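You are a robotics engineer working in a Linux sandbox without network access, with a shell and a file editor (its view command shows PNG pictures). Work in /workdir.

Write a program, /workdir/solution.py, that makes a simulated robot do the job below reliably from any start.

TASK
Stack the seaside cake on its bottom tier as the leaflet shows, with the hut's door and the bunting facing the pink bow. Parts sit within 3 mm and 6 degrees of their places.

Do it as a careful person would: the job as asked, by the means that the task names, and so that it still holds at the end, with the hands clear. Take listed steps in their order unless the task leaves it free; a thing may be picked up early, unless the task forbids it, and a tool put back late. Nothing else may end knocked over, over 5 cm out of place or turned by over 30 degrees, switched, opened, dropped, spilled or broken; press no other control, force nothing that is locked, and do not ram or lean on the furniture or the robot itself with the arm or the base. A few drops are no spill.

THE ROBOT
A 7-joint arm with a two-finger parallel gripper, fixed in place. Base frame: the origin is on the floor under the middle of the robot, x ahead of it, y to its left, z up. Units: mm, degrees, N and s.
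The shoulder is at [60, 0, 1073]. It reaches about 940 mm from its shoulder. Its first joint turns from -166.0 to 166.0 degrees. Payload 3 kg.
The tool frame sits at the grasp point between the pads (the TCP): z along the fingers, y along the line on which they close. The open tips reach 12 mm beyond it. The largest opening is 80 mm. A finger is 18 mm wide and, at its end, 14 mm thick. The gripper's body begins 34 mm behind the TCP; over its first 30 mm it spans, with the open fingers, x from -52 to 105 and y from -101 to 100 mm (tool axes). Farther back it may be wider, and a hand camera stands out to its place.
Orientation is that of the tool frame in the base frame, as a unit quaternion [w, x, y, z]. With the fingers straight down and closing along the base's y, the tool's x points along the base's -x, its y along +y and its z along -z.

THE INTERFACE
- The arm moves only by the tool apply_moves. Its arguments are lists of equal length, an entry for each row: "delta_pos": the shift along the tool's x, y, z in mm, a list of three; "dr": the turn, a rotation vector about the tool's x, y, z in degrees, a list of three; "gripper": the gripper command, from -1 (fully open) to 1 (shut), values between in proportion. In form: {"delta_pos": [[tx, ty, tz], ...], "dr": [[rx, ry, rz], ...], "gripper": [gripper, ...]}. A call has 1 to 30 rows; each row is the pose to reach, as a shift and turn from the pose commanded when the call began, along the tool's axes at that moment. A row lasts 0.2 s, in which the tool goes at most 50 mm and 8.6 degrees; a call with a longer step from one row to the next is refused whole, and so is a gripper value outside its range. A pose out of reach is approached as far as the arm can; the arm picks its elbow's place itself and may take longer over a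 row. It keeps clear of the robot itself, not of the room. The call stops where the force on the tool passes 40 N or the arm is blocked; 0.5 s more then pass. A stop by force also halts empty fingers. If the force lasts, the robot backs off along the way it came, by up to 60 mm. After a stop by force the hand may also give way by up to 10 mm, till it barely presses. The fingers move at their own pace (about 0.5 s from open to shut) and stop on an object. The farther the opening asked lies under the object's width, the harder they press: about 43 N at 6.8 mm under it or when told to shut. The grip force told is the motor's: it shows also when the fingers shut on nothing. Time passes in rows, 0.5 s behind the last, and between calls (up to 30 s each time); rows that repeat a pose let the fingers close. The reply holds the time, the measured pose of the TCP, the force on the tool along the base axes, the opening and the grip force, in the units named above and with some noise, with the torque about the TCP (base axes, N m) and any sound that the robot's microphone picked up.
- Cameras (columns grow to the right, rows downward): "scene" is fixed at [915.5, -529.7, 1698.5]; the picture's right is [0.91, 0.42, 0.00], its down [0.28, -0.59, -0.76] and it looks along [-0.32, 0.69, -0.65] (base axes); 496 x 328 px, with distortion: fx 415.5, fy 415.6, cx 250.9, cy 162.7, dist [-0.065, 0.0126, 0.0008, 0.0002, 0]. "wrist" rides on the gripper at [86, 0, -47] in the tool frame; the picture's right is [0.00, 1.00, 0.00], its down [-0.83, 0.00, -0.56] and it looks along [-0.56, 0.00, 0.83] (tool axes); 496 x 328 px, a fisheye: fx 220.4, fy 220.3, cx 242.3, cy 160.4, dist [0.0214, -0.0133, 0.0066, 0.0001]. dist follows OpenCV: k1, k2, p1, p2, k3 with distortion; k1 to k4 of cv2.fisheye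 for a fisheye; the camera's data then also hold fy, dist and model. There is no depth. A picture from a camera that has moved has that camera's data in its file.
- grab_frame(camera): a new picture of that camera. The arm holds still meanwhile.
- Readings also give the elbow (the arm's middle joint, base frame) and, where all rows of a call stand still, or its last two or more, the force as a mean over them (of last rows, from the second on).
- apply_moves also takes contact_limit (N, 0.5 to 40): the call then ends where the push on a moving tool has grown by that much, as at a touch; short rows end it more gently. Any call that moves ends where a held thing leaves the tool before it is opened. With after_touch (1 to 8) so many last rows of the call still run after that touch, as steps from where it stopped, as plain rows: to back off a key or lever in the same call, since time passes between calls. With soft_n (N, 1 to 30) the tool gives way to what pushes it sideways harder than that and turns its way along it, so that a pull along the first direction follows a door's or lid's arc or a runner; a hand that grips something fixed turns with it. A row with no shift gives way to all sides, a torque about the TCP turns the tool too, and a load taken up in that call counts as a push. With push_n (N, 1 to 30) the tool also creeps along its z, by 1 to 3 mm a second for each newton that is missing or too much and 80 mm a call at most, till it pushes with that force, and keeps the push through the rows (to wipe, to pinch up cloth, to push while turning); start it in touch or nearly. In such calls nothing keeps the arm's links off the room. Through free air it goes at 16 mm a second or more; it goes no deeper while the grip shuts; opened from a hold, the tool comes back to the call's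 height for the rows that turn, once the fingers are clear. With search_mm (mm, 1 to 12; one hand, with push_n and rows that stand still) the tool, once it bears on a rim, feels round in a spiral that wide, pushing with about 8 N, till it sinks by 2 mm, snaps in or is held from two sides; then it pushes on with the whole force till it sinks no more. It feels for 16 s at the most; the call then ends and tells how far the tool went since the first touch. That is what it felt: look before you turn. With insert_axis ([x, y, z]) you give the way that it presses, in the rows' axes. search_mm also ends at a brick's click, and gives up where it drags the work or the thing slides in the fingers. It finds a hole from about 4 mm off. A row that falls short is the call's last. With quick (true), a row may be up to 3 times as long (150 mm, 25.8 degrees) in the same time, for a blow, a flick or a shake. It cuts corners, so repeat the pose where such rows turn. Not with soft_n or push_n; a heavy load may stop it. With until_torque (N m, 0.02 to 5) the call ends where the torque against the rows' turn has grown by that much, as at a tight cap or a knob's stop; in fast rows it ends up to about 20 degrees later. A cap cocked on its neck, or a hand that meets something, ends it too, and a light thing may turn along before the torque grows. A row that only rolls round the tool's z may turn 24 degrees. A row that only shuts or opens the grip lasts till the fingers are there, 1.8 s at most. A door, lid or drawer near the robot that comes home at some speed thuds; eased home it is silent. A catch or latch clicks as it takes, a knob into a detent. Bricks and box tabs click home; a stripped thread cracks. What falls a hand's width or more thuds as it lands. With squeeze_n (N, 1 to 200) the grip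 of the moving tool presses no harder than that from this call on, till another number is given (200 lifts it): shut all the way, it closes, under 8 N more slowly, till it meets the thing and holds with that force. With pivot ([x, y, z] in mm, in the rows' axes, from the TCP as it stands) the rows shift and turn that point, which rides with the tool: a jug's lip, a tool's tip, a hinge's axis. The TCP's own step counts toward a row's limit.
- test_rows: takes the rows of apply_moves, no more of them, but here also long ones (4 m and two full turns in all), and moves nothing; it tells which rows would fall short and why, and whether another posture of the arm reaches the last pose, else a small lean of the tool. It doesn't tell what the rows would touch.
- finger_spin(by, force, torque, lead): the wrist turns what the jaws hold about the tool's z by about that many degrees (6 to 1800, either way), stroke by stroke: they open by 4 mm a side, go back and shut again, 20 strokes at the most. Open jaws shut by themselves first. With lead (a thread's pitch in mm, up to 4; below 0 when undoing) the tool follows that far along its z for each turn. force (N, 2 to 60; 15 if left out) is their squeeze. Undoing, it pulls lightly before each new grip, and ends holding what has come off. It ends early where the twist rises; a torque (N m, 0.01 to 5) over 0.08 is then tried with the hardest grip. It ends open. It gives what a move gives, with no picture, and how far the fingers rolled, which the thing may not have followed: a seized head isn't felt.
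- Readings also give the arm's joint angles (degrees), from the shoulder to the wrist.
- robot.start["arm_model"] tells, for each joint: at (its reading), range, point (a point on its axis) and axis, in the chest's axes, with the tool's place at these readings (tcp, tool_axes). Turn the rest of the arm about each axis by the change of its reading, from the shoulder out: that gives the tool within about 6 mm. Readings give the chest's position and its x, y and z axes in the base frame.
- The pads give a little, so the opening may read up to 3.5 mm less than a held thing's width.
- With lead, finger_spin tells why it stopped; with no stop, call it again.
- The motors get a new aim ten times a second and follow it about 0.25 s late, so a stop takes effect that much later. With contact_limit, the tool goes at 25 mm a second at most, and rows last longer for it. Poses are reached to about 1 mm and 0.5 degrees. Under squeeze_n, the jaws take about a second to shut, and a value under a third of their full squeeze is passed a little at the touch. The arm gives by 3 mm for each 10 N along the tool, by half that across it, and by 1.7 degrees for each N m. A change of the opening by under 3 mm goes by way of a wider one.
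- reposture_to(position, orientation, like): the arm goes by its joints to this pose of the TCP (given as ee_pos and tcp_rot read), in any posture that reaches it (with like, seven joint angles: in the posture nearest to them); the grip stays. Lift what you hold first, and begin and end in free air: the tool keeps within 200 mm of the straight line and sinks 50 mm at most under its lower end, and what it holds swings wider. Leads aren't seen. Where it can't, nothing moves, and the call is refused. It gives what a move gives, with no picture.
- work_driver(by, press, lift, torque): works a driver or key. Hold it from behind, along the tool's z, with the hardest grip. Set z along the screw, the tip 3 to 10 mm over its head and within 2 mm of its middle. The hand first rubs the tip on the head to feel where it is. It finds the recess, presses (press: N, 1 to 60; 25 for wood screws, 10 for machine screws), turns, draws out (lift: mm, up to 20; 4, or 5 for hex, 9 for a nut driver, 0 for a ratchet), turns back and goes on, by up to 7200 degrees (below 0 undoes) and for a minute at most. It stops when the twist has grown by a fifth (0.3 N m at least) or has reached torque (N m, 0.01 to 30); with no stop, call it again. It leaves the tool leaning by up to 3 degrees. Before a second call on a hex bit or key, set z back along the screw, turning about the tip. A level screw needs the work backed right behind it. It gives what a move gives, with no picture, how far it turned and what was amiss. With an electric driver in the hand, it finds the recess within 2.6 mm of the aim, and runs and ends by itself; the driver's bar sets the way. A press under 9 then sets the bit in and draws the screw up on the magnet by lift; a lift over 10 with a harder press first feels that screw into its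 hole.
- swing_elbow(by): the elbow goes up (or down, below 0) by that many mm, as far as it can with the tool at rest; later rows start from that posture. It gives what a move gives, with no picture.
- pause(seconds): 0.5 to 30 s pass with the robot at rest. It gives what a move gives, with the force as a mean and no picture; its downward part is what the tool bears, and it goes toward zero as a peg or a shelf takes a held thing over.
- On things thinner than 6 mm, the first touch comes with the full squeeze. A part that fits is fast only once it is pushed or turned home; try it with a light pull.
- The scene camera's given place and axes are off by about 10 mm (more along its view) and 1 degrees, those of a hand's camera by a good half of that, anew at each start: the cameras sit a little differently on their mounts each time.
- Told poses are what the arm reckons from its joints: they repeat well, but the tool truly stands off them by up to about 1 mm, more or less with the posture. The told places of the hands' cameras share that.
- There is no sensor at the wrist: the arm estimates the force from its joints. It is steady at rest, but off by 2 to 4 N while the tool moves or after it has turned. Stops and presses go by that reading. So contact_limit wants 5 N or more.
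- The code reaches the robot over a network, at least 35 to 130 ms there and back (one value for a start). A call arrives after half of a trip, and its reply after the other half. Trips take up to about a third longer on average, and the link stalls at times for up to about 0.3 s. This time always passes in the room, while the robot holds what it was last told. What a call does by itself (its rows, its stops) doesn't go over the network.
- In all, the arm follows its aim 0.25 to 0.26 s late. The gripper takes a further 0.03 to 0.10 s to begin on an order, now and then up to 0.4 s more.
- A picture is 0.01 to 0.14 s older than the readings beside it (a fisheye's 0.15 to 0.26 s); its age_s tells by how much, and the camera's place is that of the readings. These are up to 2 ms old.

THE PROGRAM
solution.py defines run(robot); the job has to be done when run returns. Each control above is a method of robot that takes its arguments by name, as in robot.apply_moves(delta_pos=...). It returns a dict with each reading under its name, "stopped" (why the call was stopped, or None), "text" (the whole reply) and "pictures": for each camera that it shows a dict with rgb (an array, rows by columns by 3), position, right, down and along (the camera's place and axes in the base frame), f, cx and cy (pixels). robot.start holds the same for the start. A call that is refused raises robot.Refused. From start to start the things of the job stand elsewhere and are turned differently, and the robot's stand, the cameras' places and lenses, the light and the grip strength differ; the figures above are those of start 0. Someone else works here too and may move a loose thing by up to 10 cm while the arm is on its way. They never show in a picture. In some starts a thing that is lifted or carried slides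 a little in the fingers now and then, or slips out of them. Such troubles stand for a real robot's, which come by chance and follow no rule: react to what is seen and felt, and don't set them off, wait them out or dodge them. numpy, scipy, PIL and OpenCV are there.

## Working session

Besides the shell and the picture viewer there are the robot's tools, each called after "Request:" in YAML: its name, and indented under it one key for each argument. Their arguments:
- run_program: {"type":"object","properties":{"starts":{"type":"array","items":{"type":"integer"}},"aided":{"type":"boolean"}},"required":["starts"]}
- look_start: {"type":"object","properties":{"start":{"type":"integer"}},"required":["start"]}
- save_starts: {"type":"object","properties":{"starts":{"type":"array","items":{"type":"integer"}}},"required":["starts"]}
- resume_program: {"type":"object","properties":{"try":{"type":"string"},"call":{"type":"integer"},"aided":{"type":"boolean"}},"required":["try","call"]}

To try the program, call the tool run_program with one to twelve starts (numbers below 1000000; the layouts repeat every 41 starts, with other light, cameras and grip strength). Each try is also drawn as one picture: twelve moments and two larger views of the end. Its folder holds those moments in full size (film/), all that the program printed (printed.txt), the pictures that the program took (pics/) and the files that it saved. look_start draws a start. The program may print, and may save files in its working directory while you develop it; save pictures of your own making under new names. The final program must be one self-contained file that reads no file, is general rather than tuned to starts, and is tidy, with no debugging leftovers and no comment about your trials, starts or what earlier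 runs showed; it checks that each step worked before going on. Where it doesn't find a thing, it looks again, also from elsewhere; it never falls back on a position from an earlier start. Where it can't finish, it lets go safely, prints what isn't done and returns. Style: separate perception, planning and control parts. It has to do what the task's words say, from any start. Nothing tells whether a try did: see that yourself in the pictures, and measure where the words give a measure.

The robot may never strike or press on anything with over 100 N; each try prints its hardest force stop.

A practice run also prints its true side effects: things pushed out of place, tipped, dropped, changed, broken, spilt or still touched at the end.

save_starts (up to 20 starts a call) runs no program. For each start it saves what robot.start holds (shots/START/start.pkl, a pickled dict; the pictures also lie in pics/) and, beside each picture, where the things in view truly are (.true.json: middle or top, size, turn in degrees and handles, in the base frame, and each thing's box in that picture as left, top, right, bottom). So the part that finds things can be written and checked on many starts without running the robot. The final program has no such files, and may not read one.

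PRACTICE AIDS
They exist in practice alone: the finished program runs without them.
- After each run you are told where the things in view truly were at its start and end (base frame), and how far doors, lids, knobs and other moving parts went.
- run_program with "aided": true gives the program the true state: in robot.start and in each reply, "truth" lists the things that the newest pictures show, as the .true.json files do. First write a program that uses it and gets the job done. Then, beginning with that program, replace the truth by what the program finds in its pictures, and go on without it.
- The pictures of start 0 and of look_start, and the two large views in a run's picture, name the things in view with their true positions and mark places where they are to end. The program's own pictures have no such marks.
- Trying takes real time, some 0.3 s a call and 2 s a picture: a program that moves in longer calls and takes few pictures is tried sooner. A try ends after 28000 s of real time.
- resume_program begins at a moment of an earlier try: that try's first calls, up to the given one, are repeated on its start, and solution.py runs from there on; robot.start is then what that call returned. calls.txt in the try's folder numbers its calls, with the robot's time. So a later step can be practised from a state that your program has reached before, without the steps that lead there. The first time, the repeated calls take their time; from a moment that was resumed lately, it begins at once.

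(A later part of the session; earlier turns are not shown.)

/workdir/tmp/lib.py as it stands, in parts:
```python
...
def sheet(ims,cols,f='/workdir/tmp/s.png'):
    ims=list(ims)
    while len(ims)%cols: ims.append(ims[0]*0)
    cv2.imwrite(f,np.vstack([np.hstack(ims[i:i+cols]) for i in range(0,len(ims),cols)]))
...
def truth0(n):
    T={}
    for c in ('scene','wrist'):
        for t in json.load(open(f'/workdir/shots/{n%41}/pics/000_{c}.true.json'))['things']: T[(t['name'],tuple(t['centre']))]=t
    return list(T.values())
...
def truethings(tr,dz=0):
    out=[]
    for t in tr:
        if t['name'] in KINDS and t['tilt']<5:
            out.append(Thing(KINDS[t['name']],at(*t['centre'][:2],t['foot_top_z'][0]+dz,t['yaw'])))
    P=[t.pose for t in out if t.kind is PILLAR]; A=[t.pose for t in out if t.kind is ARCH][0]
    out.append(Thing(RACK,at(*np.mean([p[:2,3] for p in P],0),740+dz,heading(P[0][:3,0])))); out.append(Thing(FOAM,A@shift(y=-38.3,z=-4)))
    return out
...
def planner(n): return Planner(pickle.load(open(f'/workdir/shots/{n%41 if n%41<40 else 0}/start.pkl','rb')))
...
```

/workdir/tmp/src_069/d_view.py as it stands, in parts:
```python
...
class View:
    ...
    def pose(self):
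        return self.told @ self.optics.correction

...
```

```bash
cd /workdir; sed -n 298,330p src/f_plan.py; cat src/c_things.py
```

```text
def draggers(thing, relief, shoulder):
    """Poses from which the shut fingers can be pressed on the thing's level top, and how unwelcome each is."""
    inwards, spots, costs = unit((shoulder - thing.middle) * (1, 1, 0)), [], []
    for share in (0, 0.15, 0.3, 0.4, 0.48, 0.56):
        patch = circle(5, thing.middle + share * thing.kind.shape.radius * inwards, 8)
        heights = patch[:, 2] - relief.gaps(patch)
        if np.ptp(heights) < 3 and 10 < heights.min() - relief.table < 70:
            spots.append((*patch.mean(0)[:2], heights.max() + 5))
            costs.append(20 * share)  # pressed near its edge, the thing tips and jams
    attitudes = box(heading(inwards) + np.arange(-60, 61, 15), range(0, 73, 4), (0,))
    tools = np.array([tool_pose((0, 0, 0), azimuth, -lean) @ shift(9, 0, -12) for azimuth, lean, _ in attitudes])
    tools = np.array([shift(*spot) @ tools for spot in spots]).reshape(-1, 4, 4)
    return tools, np.add.outer(costs, attitudes[:, 1] / 10).ravel()


class Planner:
    APPROACH, EASY_REACH = 70.0, 890.0

    def __init__(self, start):
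        self.kinematics = Kinematics(start)

    def mast_gaps(self, joints):
        tools, points, _ = self.kinematics.forward(joints)
        body = np.hstack([carry(tools, HAND_POINTS[::40]), np.linspace(points[:, 3], points[:, 4], 8, axis=1)])
        return np.linalg.norm(body[..., :2] - MAST, axis=-1).min(1)

    def way_round_mast(self, joints):
        """Runs of postures that get the forearm off the mast; from behind it: swung away, stretched, brought round."""
        _, (points,), (axes,) = self.kinematics.forward(joints[None])
        elbow, forearm = points[3], points[4] + FOREARM_OFFSET * axes[5]
        if not heading(forearm - elbow) > heading(MAST - elbow[:2]) > 0:
            near = self.mast_gaps(joints[None])[0] < MAST_ROOM + 30
            return [self._between(joints, joints - (12, 0, 0, 0, 0, 0, 0))] if near else []


def upright_patch(xs, zs, y):
    return np.array([(xs[0], y, zs[0]), (xs[1], y, zs[0]), (xs[1], y, zs[1]), (xs[0], y, zs[1])], float)


def cake(radius, bottom, top, fillet, sides):
    arc = [(radius - fillet * (1 - np.cos(a)), top - fillet * (1 - np.sin(a))) for a in np.radians([0, 30, 60, 90])]
    return lathe([(radius, bottom), *arc], sides=sides)


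# Each thing has its origin under its middle and its front towards -y.
TIER_TOP = 80.0
PILLAR_HOLES = [(38, 38), (-38, 38), (-38, -38), (38, -38)]
BALL_HOLE = (69, 0)
BALL_MIDDLE = 30.8


def tier_shape():
    holes = [Mark(circle(9, (x, y, TIER_TOP)), Z, 3) for x, y in PILLAR_HOLES]
    holes.append(Mark(turn(Z, 45)[:3, :3].dot(circle(7.35, (0, 0, TIER_TOP), 4).T).T, Z, 3))
    holes.append(Mark(circle(3, (*BALL_HOLE, TIER_TOP), 16), Z, 6))
    return Shape([Solid(cake(90, 8, TIER_TOP, 5, 72), weight=0.3),
                  Solid(lathe([(109.5, 0), (109.5, 8)], sides=72), weight=0.3)], holes, step=2)


def hut_shape():
    solids = [Solid(prism([(-18, 16), (18, 16), (18, 50.9), (0, 66.8), (-18, 50.9)], (-16, 16)), "pink"),
              Solid(box((-4.7, 4.7), (-4.7, 4.7), (0, 16)))]
    marks = [Mark(upright_patch((-7.2, 7.2), (16, 42), -16.5), -Y, 1, "blue"),
             Mark(circle(4.2, (0, -16.5, 52.5), 16, X, Z), -Y, 1, "yellow")]
    for side in (-1, 1):
        roof = [(0, 70.5), (22.4 * side, 50.8), (20.6 * side, 48.7), (0, 66.8)]
        solids.append(Solid(prism(roof, (-18.1, 18.1)), "lime"))
        marks.append(Mark(upright_patch((7.7 * side, 12.9 * side), (16, 50.9), -16), -Y, 0.5, "white"))
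    return Shape(solids, marks)


def ball_shape():
    stripes = [Solid(sphere(14.1, (0, 0, BALL_MIDDLE), np.linspace(45 * k, 45 * k + 45, 4), 13), colour)
               for k, colour in enumerate(["red", "white", "yellow", "white"] * 2)]
    return Shape([*stripes, Solid(lathe([(1.6, 0), (2.6, 1.5), (2.6, 17.7)], sides=16))])


def pillar_shape():
    collar = [(9.6 + 3.5 * np.cos(a), 41.7 + 4.3 * np.sin(a)) for a in np.radians(np.arange(-90, 91, 22.5))]
    return Shape([Solid(lathe([(7.2, 0), (8.7, 2), (8.7, 37.4)])), Solid(lathe(collar, sides=24), weight=0.5),
                  Solid(lathe([(9.6, 46), (9.6, 104.4)]), weight=0.6), Solid(lathe([(12.5, 104.4), (12.5, 115.5)]))],
                 [Mark(circle(5.3, (0, 0, 115.5), 24), Z, 2)])


def plate_shape():
    angles = np.linspace(0, 2 * np.pi, 128, endpoint=False)[:, None]
    rim = circle(70.4 + 2.6 * np.abs(np.cos(8 * angles)), (0, 0, 0), 128)
    solids = [Solid(lathe([(70.4, 9), (70.4, 13.5)], sides=48), weight=0),
              Solid(lathe([(6, 13.5), (6, 42), (1.5, 47)], sides=24))]
    solids += [Solid(lathe([(5, 0), (5, 9)], x, y, 12), weight=0) for x, y in PILLAR_HOLES]
    return Shape(solids, [Mark(rim + 13.5 * Z, Z), Mark(rim + 9 * Z, Z, 0.3)], step=2)


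def top_tier_shape():
    tower = np.linspace((12, 62.2), (10.1, 96.3), 5)
    solids = [Solid(lathe(tower[k:k + 2], sides=24), "white" if k % 2 else "red") for k in range(4)]
    solids += [Solid(cake(50, 0, 62.2, 6, 48), "sky", 0.7), Solid(lathe([(13, 96.3), (13, 99.3)], sides=24), "red"),
               Solid(lathe([(7.2, 99.3), (7.2, 106.3)], sides=16), "yellow", 0.5),
               Solid(lathe([(9.1, 106.3), (0, 112)], sides=16), "red")]
    return Shape(solids, [Mark(circle(2.6, (x, 0, 62.2), 16), Z, 5) for x in (-34, 34)])


def arch_shape():
    solids = [Solid(box((-34, 34), (-2.25, 2.25), (92.4, 99.9)), "wood")]
    for x in (-34, 34):
        solids += [Solid(lathe([(2.4, 2), (2.4, 102)], x, sides=16), "wood"), Solid(sphere(4, (x, 0, 105.2)), "pink"),
                   Solid(lathe([(1.2, 0), (2.4, 2), (1, 10)], x, sides=16), "wood", 6)]
    flag = np.array([(-5.65, 92.4), (5.65, 92.4), (5.65, 79.6), (0, 72.2), (-5.65, 79.6)])
    solids += [Solid(prism(flag + (x, 0), (-0.4, 0.4)), colour, 0.5)
               for x, colour in zip(range(-24, 25, 12), ["yellow", "blue", "pink", "blue", "yellow"])]
    return Shape(solids)


def leaflet_shape():
    page = prism([(-96.5, 0), (54, 265.5), (56, 265.5), (-94.5, 0)], (-210, 210))[:, [1, 0, 2]]
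    return Shape([Solid(page), Solid(page + 2 * Y, "wood", weight=0)], step=8)


FINGER = Shape([Solid(box((-10, 10), (0, 15), (-13, 13))),
                Solid(np.vstack([box((-10, 10), (2, 20), (-8,)), box((-12, 12), (14, 42), (-34,))]))], step=5)
PALM = Shape([Solid(np.vstack([box((-21, 21), (-99, 99), (-34,)), box((-23, 23), (-102, 102), (-44, -100))]))], step=20)


@dataclass
class Grip:
    """The tool's pose in a part's frame, the part's width there, and how unwelcome that hold is."""
    pose: np.ndarray
    width: float
    cost: float


def grips(point, width, azimuths, leans, cost=0.0, short=0.0, frame=np.eye(4)):
    """Holds round a point of a part; short keeps the fingers back by that much."""
    return [Grip(frame @ tool_pose(point, azimuth, lean) @ shift(z=-short), width, cost)
            for azimuth in azimuths for lean in leans]


def either_way(first, last):
    return [sign * lean for sign in (-1, 1) for lean in range(first, last + 1, 6)]


def tip_grips(x, z, width, cost):
    """Holds on a flat part that reach its middle plane with just the lowest corner of the fingertips."""
    return [grip for lean in either_way(42, 138) for grip in
            grips((x, 0, z), width, (90, 270), (lean,), cost, short=12 + 9 / abs(np.tan(np.radians(lean))))]


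def tilted(degrees, rolls):
    """What points up in a part's frame when it lies tilted that far, on each of these sides."""
    return [(turn(Z, roll) @ turn(Y, degrees))[:3, 2] for roll in rolls]


ALL_ROUND = range(0, 360, 15)
ANY_LEAN = range(-90, 91, 6)


@dataclass(eq=False)
class Kind:
    name: str
    shape: Shape
    period: float = 360.0  # the turn about its z after which it fits its place again
    peg: float = 0.0  # how deep it sinks into its place
    grips: list = field(default_factory=list)
    lying: list = field(default_factory=list)
    wobble: float = 3.0  # how far its tilt may differ from that of the nearest way to rest
    squeeze: float = 20.0  # how hard it is held, in N
    sockets: list = field(default_factory=list)  # the kinds that it bears, and where


HUT = Kind("beach hut", hut_shape(), 360, 16,
           grips((0, 0, 42), 32, (0, 180), ANY_LEAN) + grips((0, 0, 50.8), 44, (90, 270), ANY_LEAN, cost=4)
           + grips((0, 0, 58), 35, (0, 180), ANY_LEAN, cost=4)
           + grips((0, 0, 29), 36, (90, 270), either_way(54, 90), short=6)
           + grips((0, 0, 4), 9.4, range(0, 360, 90), either_way(90, 132), cost=6, short=3),
           tilted(83, (0, 180)) + tilted(86, (90, 270)) + tilted(138.7, (0, 180)))
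BALL = Kind("beach ball", ball_shape(), 15, 18, grips((0, 0, BALL_MIDDLE), 28, ALL_ROUND, ANY_LEAN, short=5)
            + grips((0, 0, BALL_MIDDLE), 28, ALL_ROUND, ANY_LEAN, cost=4, short=7.5),
            tilted(70, range(0, 180, 30)) + tilted(100, range(0, 180, 45)), wobble=15, squeeze=10)
PILLAR = Kind("cake pillar", pillar_shape(), 15, 38, grips((0, 0, 109), 25, ALL_ROUND, ANY_LEAN)
              + grips((0, 0, 109), 25, (0, 180), ANY_LEAN, cost=1, short=7)
              + grips((0, 0, 74), 19.2, (0, 180), either_way(60, 120), cost=3, short=6)
              + grips((0, 0, 18), 17.4, (0, 180), either_way(78, 132), cost=6, short=6), tilted(90.5, (0,)))
ARCH = Kind("bunting arch", arch_shape(), 180, 20, grips((0, 0, 97), 4, (0, 180), range(-30, 31, 6)),
            tilted(89, (90, 270)))
TOP_TIER = Kind("top tier", top_tier_shape(), 180, 33.5, grips((0, 0, 83), 21.5, ALL_ROUND, range(-66, 67, 6))
                + grips((-31, 0, 0), 62, (90, 270), range(-48, 49, 6), cost=6, short=36, frame=turn(Y, 90)),
                tilted(90, (0,)), sockets=[(ARCH, shift(z=62.2 - ARCH.peg))])
PLATE = Kind("separator plate", plate_shape(), 22.5, 9, grips((0, 0, 32), 12, ALL_ROUND, range(-42, 43, 6))
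             + grips((0, 0, 37), 12, ALL_ROUND, (-48, -42, -36), cost=5, short=6),
             sockets=[(TOP_TIER, shift(z=13.5))])
TIER = Kind("bottom tier", tier_shape(),
            sockets=[(HUT, shift(z=TIER_TOP - HUT.peg)), (BALL, shift(*BALL_HOLE, TIER_TOP - BALL.peg)),
                     *[(PILLAR, shift(x, y, TIER_TOP - PILLAR.peg)) for x, y in PILLAR_HOLES], (PLATE, shift(z=148.3))])
FOAM = Kind("foam block", Shape([Solid(box((-75, 75), (-65, 65), (0, 24.5)), "foam")], step=4), 180,
            sockets=[(ARCH, turn(Z, side) @ shift(y=38.3, z=4)) for side in (0, 180)])
RACK = Kind("pillar block", Shape([Solid(box((-58, 58), (-58, 58), (0, 30.5)), "wood")], step=4), 90,
            sockets=[(PILLAR, shift(x, y, 4)) for x in (-32, 32) for y in (-32, 32)])
LEAFLET = Kind("leaflet", leaflet_shape())
PARTS = (HUT, BALL, PILLAR, PLATE, TOP_TIER, ARCH)
ROUND = (BALL, PILLAR, PLATE, TOP_TIER)
ARCH_PLAY = 2.3  # how far the arch can lean either way in its holes
FALLEN_ARCH_GRIPS = (tip_grips(0, 76, 72.8, 0) + tip_grips(0, 45, 72.8, 3) + tip_grips(0, 20, 72.8, 6)
                     + [grip for x in (-34, 34) for z in (20, 50) for grip in tip_grips(x, z, 4.8, 12)])


def nearest_rest(kind, pose):
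    """What would point up in the part's frame if it settled from this pose on a level surface."""
    ups = [Z] + [turn(Z, roll)[:3, :3] @ up for up in kind.lying for roll in range(0, 360, 3 if kind in ROUND else 360)]
    return max(ups, key=lambda up: up @ pose[2, :3])


@dataclass(eq=False)
class Thing:
    kind: Kind
    pose: np.ndarray = None  # None while it isn't known

    @property
    def middle(self):
        return carry(self.pose, self.kind.shape.centre[None])[0]

    @property
    def tilt(self):
        return angle_between(self.pose[:3, 2], Z)

    @property
    def flat(self):
        """Whether it lies so low that the fingertips must graze the table to get at it."""
        return self.kind is ARCH and self.tilt > 45
```

```bash
cd /workdir; sed -n 68,400p src/e_search.py
```

```text
def colour_cast(views, sightings):
    """The hue that the pictures add to the icing and to the table round it, best taken where they aren't burnt out."""
    casts, burnt = [], []
    for view, pose in zip(views, sightings):
        for colour, ring in (("white", circle(25, TIER_TOP * Z)), ("table", circle(130, np.zeros(3), 16))):
            points = carry(pose, ring)
            pixels = view.index(view.project(points[view.sees(points, [(TIER.shape, pose)])]))
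            casts.extend(view.chroma()[pixels] - COLOURS[colour][:2])
            burnt.extend(view.burnt[pixels])
    return np.median(np.array(casts)[np.array(burnt) == min(burnt)], axis=0)


def table_outline(views, tier):
    """The outline of the table top that the tier stands on; None if the views don't show it."""
    ticks = np.arange(-1200, 1201, 15)
    places = box(ticks, ticks, (0,)) + tier[:3, 3]
    votes = np.zeros(len(places))
    for view in views:
        pixels = view.index(view.project(places))
        votes += (view.colours()[pixels][:, COLOUR_INDEX["table"]] > -0.5) * view.usable[pixels]
    mask = cv2.morphologyEx((votes > 0).astype(np.uint8).reshape(len(ticks), -1), cv2.MORPH_OPEN, np.ones((3, 3)))
    labels = cv2.connectedComponents(mask)[1].ravel()
    around = labels[(labels > 0) & (np.linalg.norm(places - tier[:3, 3], axis=1) < 250)]
    return ConvexHull(places[labels == np.bincount(around).argmax(), :2]) if len(around) > 50 else None


class Evidence:
    """How much better each colour would explain each pixel of a view than the table and the known things do."""

    def __init__(self, view, scene, screens):
        self.view = view
        height, width = view.usable.shape
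        self.rays = view.rays(box(np.arange(0.5, height, 2), np.arange(0.5, width, 2), (0,))[:, 1::-1])
        depths, colours = view.cast_rays(self.rays, screens)
        bare = np.isinf(depths)
        self.depths = np.where(bare, (scene.table - view.eye[2]) / np.minimum(self.rays[:, 2], -0.01), depths)
        colours[bare & (scene.beyond_table(view.eye + self.rays * self.depths[:, None]) < -5)] = COLOUR_INDEX["table"]
        colours, trust = (np.kron(a.reshape(height // 2, -1), np.ones((2, 2), a.dtype))
                          for a in (colours, np.where(bare, 1, 0.6)))
        logs = view.colours()
        pale = logs[..., [COLOUR_INDEX[name] for name in ("white", "table", "foam", "wood")]].max(-1)
        known = np.where(colours < 0, pale, np.take_along_axis(logs, colours[..., None], -1)[..., 0])
        gains = (logs - known[..., None]) * view.usable[..., None]
        self.gains = np.where(gains > 0, gains * trust[..., None], gains * (colours >= 0)[..., None])

    def rate(self, shape, poses, count):
        """For each pose: the gain over the shape's silhouette, the gain left over just round it, and its size."""
        points, colours = carry(poses, shape.skin[:count]), shape.skin_colours[:count]
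        distances = np.linalg.norm(points - self.view.eye, axis=-1)
        normals = shape.skin_normals[:count] @ np.swapaxes(poses[:, :3, :3], 1, 2)
        pixels, middles = self.view.project(points), self.view.project(carry(poses, shape.centre[None]))
        rows, columns = self.view.index(pixels)
        shown = distances < self.depths[rows // 2 * (self.gains.shape[1] // 2) + columns // 2] + 8
        areas = np.maximum(np.sum(normals * (self.view.eye - points), -1) / distances, 0) * (400 / distances) ** 2
        areas *= shown * self.view.usable[rows, columns]
        inner = self.gains[rows, columns, colours]
        outer = self.gains[(*self.view.index(middles + 1.3 * (pixels - middles)), colours)]
        beyond = 1.3 ** 2 * np.maximum(outer, 0) - np.maximum(inner, 0)
        return np.mean(areas * inner, 1), np.mean(areas * beyond, 1), areas.mean(1)

    def spots(self, colour, heights, random):
        """Places at these heights over what is known, drawn where that colour is unexplained."""
        gains = cv2.blur(self.gains[::2, ::2, colour], (2, 2)).ravel()
        chances = np.maximum(gains - 1, 0) ** 2 * (self.rays[:, 2] < -0.25) + 1e-9
        picks = random.choice(len(chances), len(heights), p=chances / chances.sum())
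        return self.view.eye + self.rays[picks] * (self.depths[picks] + heights / self.rays[picks, 2])[:, None]


def likeness(shape, poses, evidence, count=400):
    """For each pose, how much of the views the shape explains there, and how well its colours agree."""
    gains, beyond, sizes = np.sum([each.rate(shape, poses, count) for each in evidence], axis=0)
    gains = gains - np.maximum(beyond, 0)
    return gains, gains / (sizes + 0.03)


def dropped(shape, poses, relief, sunk=0.0):
    """The poses, each raised or lowered until the shape rests on what is under it, or has sunk that far into it."""
    points = carry(poses, np.vstack([shape.corners[::len(shape.corners) // 60 + 1], shape.skin[:60]]))
    floors = points[..., 2].min(1, keepdims=True)
    gaps = relief.gaps(points) + np.maximum(floors + sunk - points[..., 2], 0)
    poses = poses.copy()
    poses[:, 2, 3] -= np.minimum(gaps.min(1), floors[:, 0] - relief.table)
    return poses


def guesses(shape, up, evidence, count, random):
    """Poses with that side up, each of which puts some vivid point of the shape on a pixel of its colour."""
    rest = swing(up, Z)
    upper = shape.skin_normals @ up > -0.3
    vivid = upper & (shape.skin_colours != COLOUR_INDEX["white"])
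    picks = random.choice(np.flatnonzero(vivid if vivid.mean() > 0.1 else upper), count)
    poses = nudges(np.outer(random.uniform(0, 360, count), np.r_[0, 0, 0, Z])) @ rest
    anchors = np.einsum("nij,nj->ni", poses[:, :3, :3], shape.skin[picks])
    heights = anchors[:, 2] - carry(rest, shape.corners)[:, 2].min()
    sources = random.integers(len(evidence), size=count)
    for source, colour in set(zip(sources, shape.skin_colours[picks])):
        these = (sources == source) & (shape.skin_colours[picks] == colour)
        poses[these, :3, 3] = evidence[source].spots(colour, heights[these], random) - anchors[these]
    return poses


def climb(shape, poses, evidence, relief, sunk, tilt, random):
    """Slides, turns and tilts resting poses at random, keeping what explains the views better; the best come first."""
    for scale, count in zip(np.geomspace(1, 0.1, 9), np.geomspace(100, 400, 9).astype(int)):
        steps = random.normal(0, scale, (len(poses), 12, 6)) * (shape.radius / 4, shape.radius / 4, 0, tilt, tilt, 25)
        steps[:, 0] = 0
        middles = nudges(np.c_[carry(poses, shape.centre[None])[:, 0], np.zeros((len(poses), 3))])[:, None]
        trials = middles @ nudges(steps.reshape(-1, 6)).reshape(-1, 12, 4, 4) @ inverse(middles) @ poses[:, None]
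        trials = dropped(shape, trials.reshape(-1, 4, 4), relief, sunk)
        gains = likeness(shape, trials, evidence, count)[0].reshape(-1, 12)
        poses = trials.reshape(-1, 12, 4, 4)[np.arange(len(poses)), gains.argmax(1)]
        poses = poses[np.argsort(-gains.max(1))[:max(3, len(poses) * 3 // 4)]]
    return poses


def search(kind, evidence, relief, askew):
    """Poses at which the kind's colours best explain the views: as it rests on a level surface, or else askew."""
    random, shape, found = np.random.default_rng(0), kind.shape, []
    rests = [([Z], 0), ([Z], kind.peg), (kind.lying, 0)] if kind.peg else [([Z], 0)]
    if askew:
        rolls = (0,) if kind in ROUND else range(0, 360, 60)
        rests = [([up for tilt in range(first, first + 60, 15) for up in tilted(tilt, rolls)], 0)
                 for first in (10, 70, 130)]
    for ups, sunk in rests:
        starts = []
        for up in ups:
            poses = dropped(shape, guesses(shape, up, evidence, 1500 // min(len(ups), 5), random), relief, sunk)
            starts.extend(poses[np.argsort(-likeness(shape, poses, evidence, 80)[0])[:max(16 // len(ups), 5)]])
        if starts:
            found.extend(climb(shape, np.array(starts), evidence, relief, sunk, 15 * askew, random)[:3])
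    return found


def pillars_on_icing(tier, views, relief):
    """Poses of a pillar lying on the white tier, where colour tells nothing: both its sides run along edges."""
    ticks, heights = np.arange(-84, 85, 3), np.linspace(4, 112, 19)
    radii = np.interp(heights, (36, 40, 47, 103, 105), (8.7, 13, 9.6, 9.6, 12.5))[:, None]
    middles = carry(tier, box(ticks, ticks, (TIER_TOP + 13,)))
    middles = middles[np.abs(relief.gaps(middles) - 13) < 3]
    greys = [np.log(cv2.GaussianBlur(view.tones[..., 0], (0, 0), 0.8) + 6) for view in views]
    slopes = [(cv2.Sobel(grey, -1, 1, 0) + 1j * cv2.Sobel(grey, -1, 0, 1)) * view.usable
              for grey, view in zip(greys, views)]
    found = []
    for angle in range(0, 360, 4):
        pose = turn(Z, angle) @ turn(Y, 90) @ shift(z=-PILLAR.shape.centre[2])
        axis, scores = middles[:, None] + carry(pose, heights[:, None] * Z), 0
        for view, slope in zip(views, slopes):
            aside = unit(np.cross(middles - view.eye, pose[:3, 2]))[:, None]
            for side in (-1, 1):
                pixels = view.project(axis + side * radii * aside)
                edges = slope[view.index(pixels)] / (unit(pixels[:, -1:] - pixels[:, :1]) @ (1, 1j))[:, [0]]
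                across = np.maximum(np.abs(edges.imag) - np.abs(edges.real), 0)
                scores += np.sqrt(np.mean(across ** 2 / (across ** 2 + 0.06), axis=1))
        scores = scores * (relief.gaps(axis, 4).min(1) > 0)
        found.append((scores.max(), shift(*middles[scores.argmax()]) @ pose))
    return [pose for _, pose in sorted(found, key=lambda pair: -pair[0])[:4]]


def best_turn(shape, pose, views, screens, turns):
    """The pose turned about its own z so that the marks on the shape match best."""
    return max((pose @ turn(Z, angle) for angle in turns),
               key=lambda turned: edge_support(shape, turned, views, screens, drawn_only=True))


class Scene:
    """What is known of the table and the things on it."""

    def __init__(self, tier_pose, outline):
        self.tier = Thing(TIER, tier_pose)
        self.table, self.outline = tier_pose[2, 3], outline
        self.things = [self.tier]

    def all(self, kind):
        return [thing for thing in self.things if thing.kind is kind]

    def present(self, *without):
        return [thing for thing in self.things if thing.pose is not None and thing not in without]

    def screens(self, *without):
        return [(thing.kind.shape, thing.pose) for thing in self.present(*without)]

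    def relief(self, *without):
        return Relief(self.table, self.present(*without))

    def beyond_table(self, points):
        return (points[:, :2] @ self.outline.equations[:, :2].T + self.outline.equations[:, 2]).max(1)

    def support(self, thing, views, pose=None):
        return edge_support(thing.kind.shape, thing.pose if pose is None else pose, views, self.screens(thing))

    def shown(self, thing, views):
        """How much of the thing's edges the views ought to show."""
        return sum(line.weights.sum() for line in outlines(thing.kind.shape, thing.pose, views, self.screens(thing), 2))

    def fitted(self, thing, views, freedom, pose=None, **options):
        pose = thing.pose if pose is None else pose
        return fit(thing.kind.shape, pose, views, freedom, self.screens(thing), **options)

    def leant(self, arch, views, pose):
        """The arch's pose, leant in its holes as the views show it."""
        return max((pose @ turn(X, lean) for lean in np.linspace(-ARCH_PLAY, ARCH_PLAY, 5)),
                   key=lambda leant: self.support(arch, views, leant))

    def refined(self, thing, views, pose):
        """The pose fitted as closely as the way in which the thing rests allows."""
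        kind, blurs = thing.kind, (6, 4, 2.5, 1.5, 1, 0.7)
        reach = max(5, kind.shape.radius / 12)
        freedom = (reach, reach, 1.5, kind.wobble, kind.wobble, 10)
        if angle_between(pose[:3, 2], Z) < 1 and abs(pose[2, 3] - self.table) < 1.5:
            pose = shift(*pose[:2, 3], self.table) @ turn(Z, heading(pose[:3, 0]))
            freedom = (reach, reach, 0.05, 0.05, 0.05, 10)
        elif angle_between(nearest_rest(kind, pose), pose[2, :3]) > 4:
            freedom = (reach, reach, 4, 12, 12, 10)
        elif kind is ARCH and pose[2, 2] > 0.9:
            pose, freedom = self.leant(thing, views, pose), (2, 2, 1, 1.5, 1.5, 2)
        pose = self.fitted(thing, views, freedom, pose, blurs=blurs)
        if kind in (PLATE, TOP_TIER, TIER):
            pose = best_turn(kind.shape, pose, views, self.screens(thing), np.arange(0, kind.period, 3.75))
            pose = self.fitted(thing, views, freedom, pose, blurs=blurs[2:])
        return pose

    def in_fingers(self, thing, view):
        """The pose of a held thing; it is taken to have slid only where that fits the view clearly better."""
        def score(pose):
            return self.support(thing, [view], pose)

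        near = self.fitted(thing, [view], (0.6, 0.8, 0.4, 1, 1, 1.5), frame=view.tool)
        starts = [(thing.pose, (12, 8, 5, 3))]
        if score(near) < 0.7:
            starts += [(shift(z=rise) @ thing.pose, (3,)) for rise in (-15, -10, -5, 5)]
        if score(near) < 0.55:
            starts += [(view.tool @ turn(Y, angle) @ inverse(view.tool) @ thing.pose, (8, 5, 3))
                       for angle in (-30, -20, -10, 10, 20, 30)]
        far = max((self.fitted(thing, [view], (5, 1, 5, 2, 6, 4), pose, frame=view.tool, blurs=(*wide, 2, 1.5, 1, 0.7))
                   for pose, wide in starts), key=score)
        return far if score(far) > score(near) + 0.08 else near

    def remeasure(self, base, riders, views):
        """Corrects a base's place by a little, if the views bear that out; the things that ride on it go along."""
        blurs = (4, 2.5, 1.5, 1, 0.7) if base is self.tier else (1.5, 1, 0.7)
        pose = self.fitted(base, views, (1, 1, 0.05, 0.02, 0.02, 0.5), blurs=blurs)
        if self.support(base, views, pose) > self.support(base, views) - 0.03:
            motion = pose @ inverse(base.pose)
            for thing in [base, *riders]:
                thing.pose = motion @ thing.pose

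    def sockets(self, thing):
        """The free places at which other things could bear the thing."""
        places = [base.pose @ local for base in self.present()
                  for kind, local in base.kind.sockets if kind is thing.kind]
        return [place for place in places
                if all(np.linalg.norm(other.pose[:3, 3] - place[:3, 3]) > 10 for other in self.present(thing))]

    def _candidates(self, thing, views, evidence):
        """Batches of rough poses for the thing, from the likeliest sort of place to the oddest."""
        def best(poses):
            gains = likeness(kind.shape, np.array(poses), evidence)[0] if poses else np.zeros(0)
            return [poses[i] for i in np.argsort(-gains)[:4]]

        kind, relief = thing.kind, self.relief(thing)
        yield best(self.sockets(thing))
        yield best(search(kind, evidence, relief, askew=False)) + ([] if thing.pose is None else [thing.pose])
        if kind is PILLAR:
            yield pillars_on_icing(self.tier.pose, views, relief)
        if kind in PARTS:
            yield best(search(kind, evidence, relief, askew=True))

    def locate(self, thing, views):
        """Looks for the thing in the views and tells whether it was found; if so, it is given its new pose."""
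        evidence, found = [Evidence(view, self, self.screens(thing)) for view in views], []
        for batch in self._candidates(thing, views, evidence):
            for pose in (self.refined(thing, views, rough) for rough in batch):
                (gain,), (agreement,) = likeness(thing.kind.shape, pose[None], evidence)
                support, on_table = self.support(thing, views, pose), self.beyond_table(pose[None, :3, 3])[0] < 120
                vouched = agreement > 0.3 and thing.kind is not FOAM  # wood in glare has the foam's colour
                if support > (0.42 if vouched else 0.52) and agreement > -0.1 and on_table:
                    found.append((max(gain, 0.01) * (0.5 + support), support, pose))
            found.sort(key=lambda entry: -entry[0])
            if found and found[0][1] > 0.62:
                break
        if found:
            thing.pose = found[0][2]
        return bool(found)

    def gone_from(self, thing, views):
        """Whether one of the views plainly shows that the thing is no longer where it was."""
        shape = thing.kind.shape
        points, colours = carry(thing.pose, shape.skin[:150]), np.unique(shape.skin_colours)
        for view in views:
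            facing = np.sum(shape.skin_normals[:150] @ thing.pose[:3, :3].T * unit(view.eye - points), axis=1) > 0.5
            seen = facing & view.sees(points, self.screens(thing))
            near = np.linalg.norm(thing.middle - view.eye) < (260 if thing.kind is ARCH else 650)
            if near and seen.sum() > 0.6 * facing.sum():
                logs = view.colours()[view.index(view.project(points[seen]))]
                if np.mean(logs[:, colours].max(1) > -1.2) < 0.4 and self.support(thing, [view]) < 0.5:
                    return True
        return False

    def in_doubt(self, thing, views):
        """Whether the views speak against the thing's being within a few millimetres of its pose."""
        pose = self.fitted(thing, views, (1, 1, 1, 0.5, 0.5, 1), blurs=(2.5, 1.5, 1, 0.7))
        misfit = self.shown(thing, views) > 70 and self.support(thing, views, pose) < 0.42
        return misfit or self.gone_from(thing, views)

    def follow_tier(self, riders, views):
        """Finds the bottom tier anew, with the things that ride on it; tells whether it was found."""
        offsets = [inverse(self.tier.pose) @ thing.pose for thing in riders]
        for thing in riders:
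            thing.pose = None
        found = self.locate(self.tier, views)
        self.tier.pose = tier_front(views, self.tier.pose) if found else self.tier.pose
        for thing, offset in zip(riders, offsets):
            thing.pose = self.tier.pose @ offset
        return found
```

```bash
cd /workdir; ls runs/070_start2027/pics | head -50; ls runs/070_start2027/film; cat tmp/dbg.py; cat tmp/mkres.py
```

```text
000_scene.json
000_scene.png
000_wrist.json
000_wrist.png
004_wrist.json
004_wrist.png
009_wrist.json
009_wrist.png
014_wrist.json
014_wrist.png
019_wrist.json
019_wrist.png
024_wrist.json
024_wrist.png
029_wrist.json
029_wrist.png
033_wrist.json
033_wrist.png
038_wrist.json
038_wrist.png
044_wrist.json
044_wrist.png
050_wrist.json
050_wrist.png
056_wrist.json
056_wrist.png
062_wrist.json
062_wrist.png
067_wrist.json
067_wrist.png
073_wrist.json
073_wrist.png
078_wrist.json
078_wrist.png
093_wrist.json
093_wrist.png
098_wrist.json
098_wrist.png
113_wrist.json
113_wrist.png
117_wrist.json
117_wrist.png
131_wrist.json
131_wrist.png
136_wrist.json
136_wrist.png
150_wrist.json
150_wrist.png
154_wrist.json
154_wrist.png
00_0s.png
01_52s.png
02_90s.png
03_136s.png
04_219s.png
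05_339s.png
06_447s.png
07_701s.png
08_973s.png
09_1232s.png
10_1460s.png
11_1710s.png


# ---- development logging (not part of the final file)
import pickle, time, os, traceback
np.set_printoptions(suppress=True, linewidth=200)
LOG = open('trace.txt', 'w', buffering=1); NV = [0]; T0 = time.time(); B = [None]
def say(*a): print('%6.1f' % (B[0].arm.reading['t'] if B[0] else 0), *a, file=LOG)
def show(T): return 'None' if T is None else 'p%s y%.1f t%.1f' % (T[:3, 3].round(1), heading(T[:3, 0]), angle_between(T[:3, 2], Z))
def _wrap(cls, name, after=None, before=None):
    old = getattr(cls, name)
    def new(self, *a, **k):
        pre = before(self, *a, **k) if before else None; t0 = time.time()
        r = old(self, *a, **k)
        if after: after(self, r, pre, time.time() - t0, *a, **k)
        return r
    setattr(cls, name, new)
KNOWN = {'stops so far','stopped','text','t','ee_pos','tcp_rot','contact_force','ft_torque','gripper_width','gripper_force','joint angles','elbow','chest position','chest axes','pictures','truth','mean force',"joints allow a turn about the tool's z of",'arm_model'}
def _follow(self, r, pre, dt, poses, **k):
    l = self.reading; extra = {a: b for a, b in l.items() if a not in KNOWN and not a.startswith('stopped in')}
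    if (l['stopped'] and 'as much as was asked' not in l['stopped']) or extra: say('   follow', l['stopped'] and l['stopped'][:70], extra, l['ee_pos'], 'w', l['gripper_width'])
_wrap(Arm, 'follow', _follow)
def _picture(self):
    r = self.robot.grab_frame(camera='wrist'); self.truth = r.get('truth'); self.last = r['pictures']['wrist']; return self.last
Arm.picture = _picture
def _snap(self, v, pre, dt):
    v.n = NV[0]; NV[0] += 1
    st = None if self.scene is None else dict(table=self.scene.table, outline=self.scene.outline.points[self.scene.outline.vertices], things=[(t.kind.name, t.pose) for t in self.scene.things])
    with open('views.pkl', 'ab') as f: pickle.dump(dict(p=self.arm.last, tool=v.tool, w=v.opening, corr=self.optics.correction, cast=self.optics.cast, scene=st, held=self.held and self.scene.things.index(self.held), truth=self.arm.truth, t=self.arm.reading['t']), f)
_wrap(Pilot, 'snap', _snap)
def _err(thing):
    tr = [t for t in (B[0].arm.truth or []) if t['name'] == thing.kind.name]
    if not tr or thing.pose is None: return ''
    t = min(tr, key=lambda t: np.linalg.norm(thing.middle - t['centre']))
    return 'ERR %s y%.0f t%d' % ((thing.middle - t['centre']).round(1), wrap(heading(thing.pose[:3, 0]) - t['yaw'], thing.kind.period), t['tilt'])
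_wrap(Scene, 'locate', lambda s, r, p, dt, th, vs: say('locate', th.kind.name, [v.n for v in vs], r, show(th.pose), r and '%.2f' % s.support(th, vs), _err(th), '%.1fs' % dt))
_wrap(Pilot, 'gauge', lambda s, r, p, dt, vs: say('gauge', show(r), difference(np.eye(4), s.optics.correction).round(2), s.optics.cast.round(2)))
_wrap(Planner, 'transfer', lambda s, r, p, dt, sc, th, seats: say('transfer', th.kind.name, r[0] and (round(r[0].cost, 1), r[0].width, 'lean %.0f/%.0f' % (angle_between((th.pose @ r[0].pose)[:3, 2], -Z), angle_between(r[0].pose[:3, 2], -Z)), 'seat' if r[1][0][0].base else show(r[1][0][0].pose)), '%.1fs' % dt))
_wrap(Planner, 'rake', lambda s, r, p, dt, sc, th: say('rake', th.kind.name, r and (show(r[0]), r[1].round()), '%.1fs' % dt))
_wrap(Builder, 'pick', lambda s, r, p, dt, th, g: say('picked', th.kind.name, 'v', NV[0] - 1, 'w', s.arm.opening))
def _sight(s, r, pre, dt, seat):
    th = s.pilot.held; v = s.pilot.lastview
    say('sight', v.n, 'hand', difference(np.eye(4), s.pilot.in_hand @ inverse(pre[0])).round(1), '%.2f' % s.scene.support(th, [v]), *(('base', difference(pre[1], seat.base.pose).round(1)[[0, 1, 2, 5]], '%.2f' % s.scene.support(seat.base, [v])) if seat.base else ()), 'w', s.arm.opening, _err(th))
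_wrap(Pilot, 'snap', lambda s, v, p, dt: setattr(s, 'lastview', v))
_wrap(Builder, 'sight', _sight, lambda s, seat: (s.pilot.in_hand, seat.base and seat.base.pose))
_wrap(Arm, 'press', lambda s, r, p, dt, d, f: say('press', round(d, 1), f, r, 'went %.1f' % (p[2, 3] - s.pose[2, 3]), 'side', (s.pose - p)[:2, 3].round(1), s.reading['contact_force']), lambda s, d, f: s.pose)
_wrap(Builder, 'confirm', lambda s, r, p, dt, th, seat, e: say('released', th.kind.name, 'v', NV[0] - 1, difference(seat.pose, th.pose).round(1), '%.2f' % s.scene.support(th, [s.pilot.lastview]), _err(th)))
_wrap(Scene, 'gone_from', lambda s, r, p, dt, th, vs: r and say('GONE', th.kind.name, [v.n for v in vs], _err(th)))
_wrap(Scene, 'in_doubt', lambda s, r, p, dt, th, vs: r and say('DOUBT', th.kind.name, [v.n for v in vs], _err(th)))
_wrap(Builder, 'place', lambda s, r, p, dt, seats: (r and seats[0].base) or say('place', bool(seats[0].base), r))
def _sb(self, *a): Exception.__init__(self, *a); say('SETBACK', *a, 'v', NV[0] - 1)
Setback.__init__ = _sb
_wrap(Builder, '__init__', lambda s, r, p, dt, robot: B.__setitem__(0, s))
_wrap(Arm, 'take_posture', lambda s, r, p, dt, T, j: (not r or np.abs(s.joints - j).max() > 15) and say('posture', r, j.round(), s.joints.round(), s.reading['stopped']))
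def _sag(s, a, b):
    f, m, l = s.kinematics.forward(np.linspace(a, b, 3))[0][:, :3, 3]; return m - (f + l) / 2
_wrap(Planner, 'elbow_stages', lambda s, r, p, dt, a, b: len(r) > 1 and say('stages', len(r), _sag(s, a, b).round(), a.round(), b.round()))
_wrap(Arm, 'take_posture', lambda s, r, p, dt, T, j: np.linalg.norm(_sag(B[0].planner, p, s.joints)) > 8 and say('SAG', _sag(B[0].planner, p, s.joints).round(), p.round(), s.joints.round(), j.round()), lambda s, T, j: s.joints)
_wrap(Planner, 'blocker', lambda s, r, p, dt, sc, th, lo: say('rake? blocker', th.kind.name, r and r.kind.name, '%.1fs' % dt))
# usage: mkres.py RUN VIEW  -> tmp/res.py (practice shim that restores what the program knew at that view)
import sys; AA=sys.argv[1:]; sys.argv=sys.argv[:1]
exec(open('/workdir/tmp/lib.py').read())
import base64
d=runlog(AA[0])[int(AA[1])]; n=int(AA[0].split('start')[1])%41
st=pickle.load(open(f'/workdir/shots/{n}/start.pkl','rb'))
tl=lambda a: None if a is None else np.asarray(a).tolist()
D=dict(corr=tl(d['corr']),cast=tl(d['cast']),table=float(d['scene']['table']),outline=tl(d['scene']['outline']),things=[(k,tl(p)) for k,p in d['scene']['things']],held=d['held'],model=json.loads(json.dumps(st['arm_model'],default=tl)))
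open('/workdir/tmp/res.py','w').write('''# ---- practice only: resume
D = %r
def run(robot):
    robot.start.setdefault('arm_model', D['model'])
    if 'wrist' not in robot.start.get('pictures', {}): robot.start['pictures'] = robot.grab_frame(camera='wrist')['pictures']
    robot.start['pictures'].setdefault('scene', None)
    b = Builder(robot); p = b.pilot; K = {k.name: k for k in (TIER, FOAM, RACK, LEAFLET, *PARTS)}
    p.optics.correction, p.optics.cast = np.array(D['corr']), np.array(D['cast'])
    sc = p.scene = Scene(np.array(D['things'][0][1]), ConvexHull(np.array(D['outline']))); sc.table = D['table']
    sc.things += [Thing(K[k], None if T is None else np.array(T)) for k, T in D['things'][1:]]
    b.seats = recipe(sc); b.arm.asked_opening = b.arm.opening
    if D['held']: p.held = sc.things[D['held']]; p.in_hand = inverse(b.arm.pose) @ p.held.pose; b.arm.asked_opening = 0; b.grip = Grip(inverse(p.in_hand), b.arm.opening, 0)
    for s in b.seats:
        s.filled = next((t for t in sc.present(p.held) if t.kind is s.kind and s.holds(t)), None)
        if s.filled: b.pressed_home.add(s.filled)
    if p.held: b.places = [b.open_seats()]
    HOOK(b)
    print('undone', b.build())
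def HOOK(b): pass
''' % D)
import re
for l in open(f'/workdir/runs/{AA[0]}/calls.txt'):
    if 'grab_frame' in l and abs(float(l.split()[1])-d['t'])<1.5: print(l.strip())
```

```bash
cd /workdir; python3 - <<'E'
import cv2,glob,numpy as np
fs=sorted(glob.glob('runs/070_start2027/pics/*wrist.png'),key=lambda f:int(f.split('/')[-1].split('_')[0]))
print(len(fs))
pick=[fs[i] for i in (9,10,13,14,15,16,25,26,50,51,85,86)]
ims=[cv2.putText(cv2.imread(f),f.split('/')[-1],(5,20),0,0.6,(0,255,255),2) for f in pick]
cv2.imwrite('tmp/s.png',np.vstack([np.hstack(ims[i:i+3]) for i in range(0,12,3)]))
E
sed -n 60,100p tmp/lib.py
```

```text
89
    s=d['scene']; sc=Scene(s['things'][0][1],ConvexHull(s['outline'])); sc.table=s['table']; sc.things+=[Thing(KINDS[n],p) for n,p in s['things'][1:]]; return sc
def planner(n): return Planner(pickle.load(open(f'/workdir/shots/{n%41 if n%41<40 else 0}/start.pkl','rb')))
KINDS.update({'junk '+k.name:Kind('junk '+k.name,k.shape) for k in PARTS})
```

View /workdir/tmp/s.png

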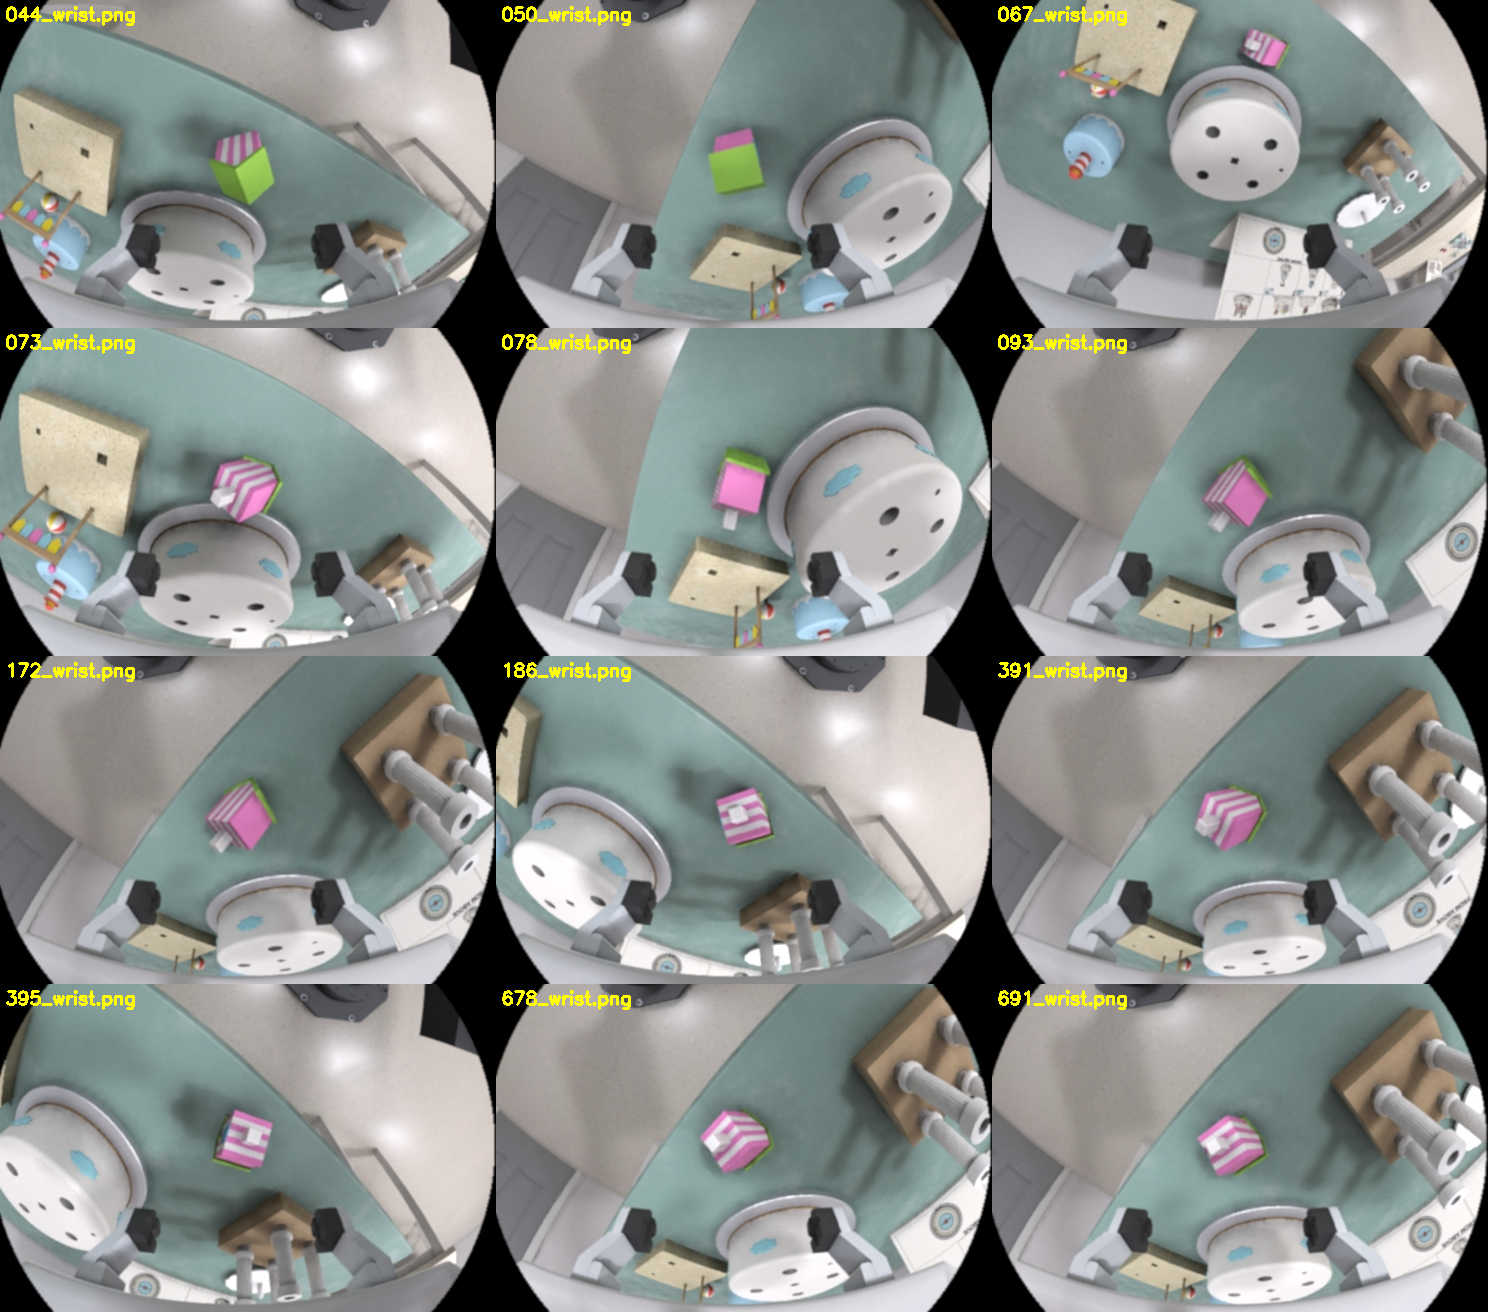

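```bash
cd /workdir; sed -n 36,52p runs/070_start2027/calls.txt; cat > tmp/q25.py <<'E'
exec(open('/workdir/tmp/lib.py').read())
import cv2
fs=[f'/workdir/runs/070_start2027/pics/{n}_wrist.png' for n in ('050','056','062')]
sheet([cv2.imread(f) for f in fs],3)
n=2027%41; print(n)
P=planner(n); tr=truth0(n); th=truethings(tr)
print([(t.kind.name,t.pose[:3,3].round()) for t in th])
E
OMP_NUM_THREADS=1 python3 tmp/q25.py; ls runs | grep -E "start(18|59|100|141|182|223|264|305|346|387|428)$"; grep -l "def mk" tmp/*.py | head; ls tmp/*.py | head -150 | tr '\n' ' '
```

```text
36 66.4 s apply_moves
37 66.5 s grab_frame
38 69.9 s apply_moves
39 70.9 s reposture_to
40 71.8 s apply_moves
41 71.9 s grab_frame
42 75.8 s apply_moves
43 76.7 s reposture_to
44 78.5 s apply_moves
45 79.4 s apply_moves
46 79.5 s grab_frame
47 81.5 s apply_moves
48 83.8 s apply_moves
49 84.7 s reposture_to
50 85.6 s apply_moves
51 85.7 s grab_frame
52 88.8 s apply_moves
18
[('bottom tier', array([618., 359., 740.])), ('cake pillar', array([308., 488., 744.])), ('cake pillar', array([354., 443., 744.])), ('cake pillar', array([354., 533., 744.])), ('cake pillar', array([399., 488., 744.])), ('separator plate', array([369., 684., 740.])), ('top tier', array([860., 289., 740.])), ('beach hut', array([494., 222., 740.])), ('beach ball', array([778., 205., 740.])), ('bunting arch', array([729., 185., 744.])), ('pillar block', array([354., 488., 740.])), ('foam block', array([702., 158., 740.]))]
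034_start305
039_start346
050_start387
067_start428
tmp/dev.py
tmp/lib.py
tmp/base3.py tmp/cal0.py tmp/cam.py tmp/dbg.py tmp/dev.py tmp/drop.py tmp/drop2.py tmp/e1.py tmp/e2.py tmp/e3.py tmp/e4.py tmp/e5.py tmp/e6.py tmp/ed.py tmp/ex2.py tmp/ex3.py tmp/exp.py tmp/exp_hand.py tmp/explore_base.py tmp/f10.py tmp/f20.py tmp/far.py tmp/fin.py tmp/final_060.py tmp/final_070.py tmp/final_check.py tmp/hand.py tmp/hold.py tmp/judge.py tmp/k1.py tmp/k2.py tmp/k3.py tmp/kin.py tmp/leaf.py tmp/lib.py tmp/mc.py tmp/mc2.py tmp/meas.py tmp/mk1013.py tmp/mkarch.py tmp/mkres.py tmp/mock.py tmp/models.py tmp/mos.py tmp/moved.py tmp/mv.py tmp/out.py tmp/probe.py tmp/q1.py tmp/q10.py tmp/q11.py tmp/q12.py tmp/q13.py tmp/q14.py tmp/q15.py tmp/q16.py tmp/q17.py tmp/q18.py tmp/q19.py tmp/q2.py tmp/q20.py tmp/q21.py tmp/q22.py tmp/q23.py tmp/q24.py tmp/q25.py tmp/q3.py tmp/q4.py tmp/q5.py tmp/q6.py tmp/q7.py tmp/q8.py tmp/q9.py tmp/res.py tmp/res1013.py tmp/rnd.py tmp/rnd2.py tmp/rnd3.py tmp/sheet.py tmp/slips.py tmp/st.py tmp/t1.py tmp/t10.py tmp/t2.py tmp/t3.py tmp/t4.py tmp/t5.py tmp/t6.py tmp/t7.py tmp/t8.py tmp/t9.py tmp/t_ik.py tmp/tab.py tmp/v1.py tmp/v10.py tmp/v11.py tmp/v12.py tmp/v13.py tmp/v14.py tmp/v15.py tmp/v16.py tmp/v17.py tmp/v18.py tmp/v19.py tmp/v2.py tmp/v20.py tmp/v21.py tmp/v22.py tmp/v23.py tmp/v24.py tmp/v25.py tmp/v26.py tmp/v27.py tmp/v28.py tmp/v29.py tmp/v3.py tmp/v4.py tmp/v5.py tmp/v6.py tmp/v7.py tmp/v8.py tmp/v9.py tmp/why.py tmp/x1.py tmp/x10.py tmp/x11.py tmp/x12.py tmp/x4.py tmp/x5.py tmp/x6.py tmp/x7.py tmp/x8.py tmp/x9.py tmp/x_base.py tmp/z.py 
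```

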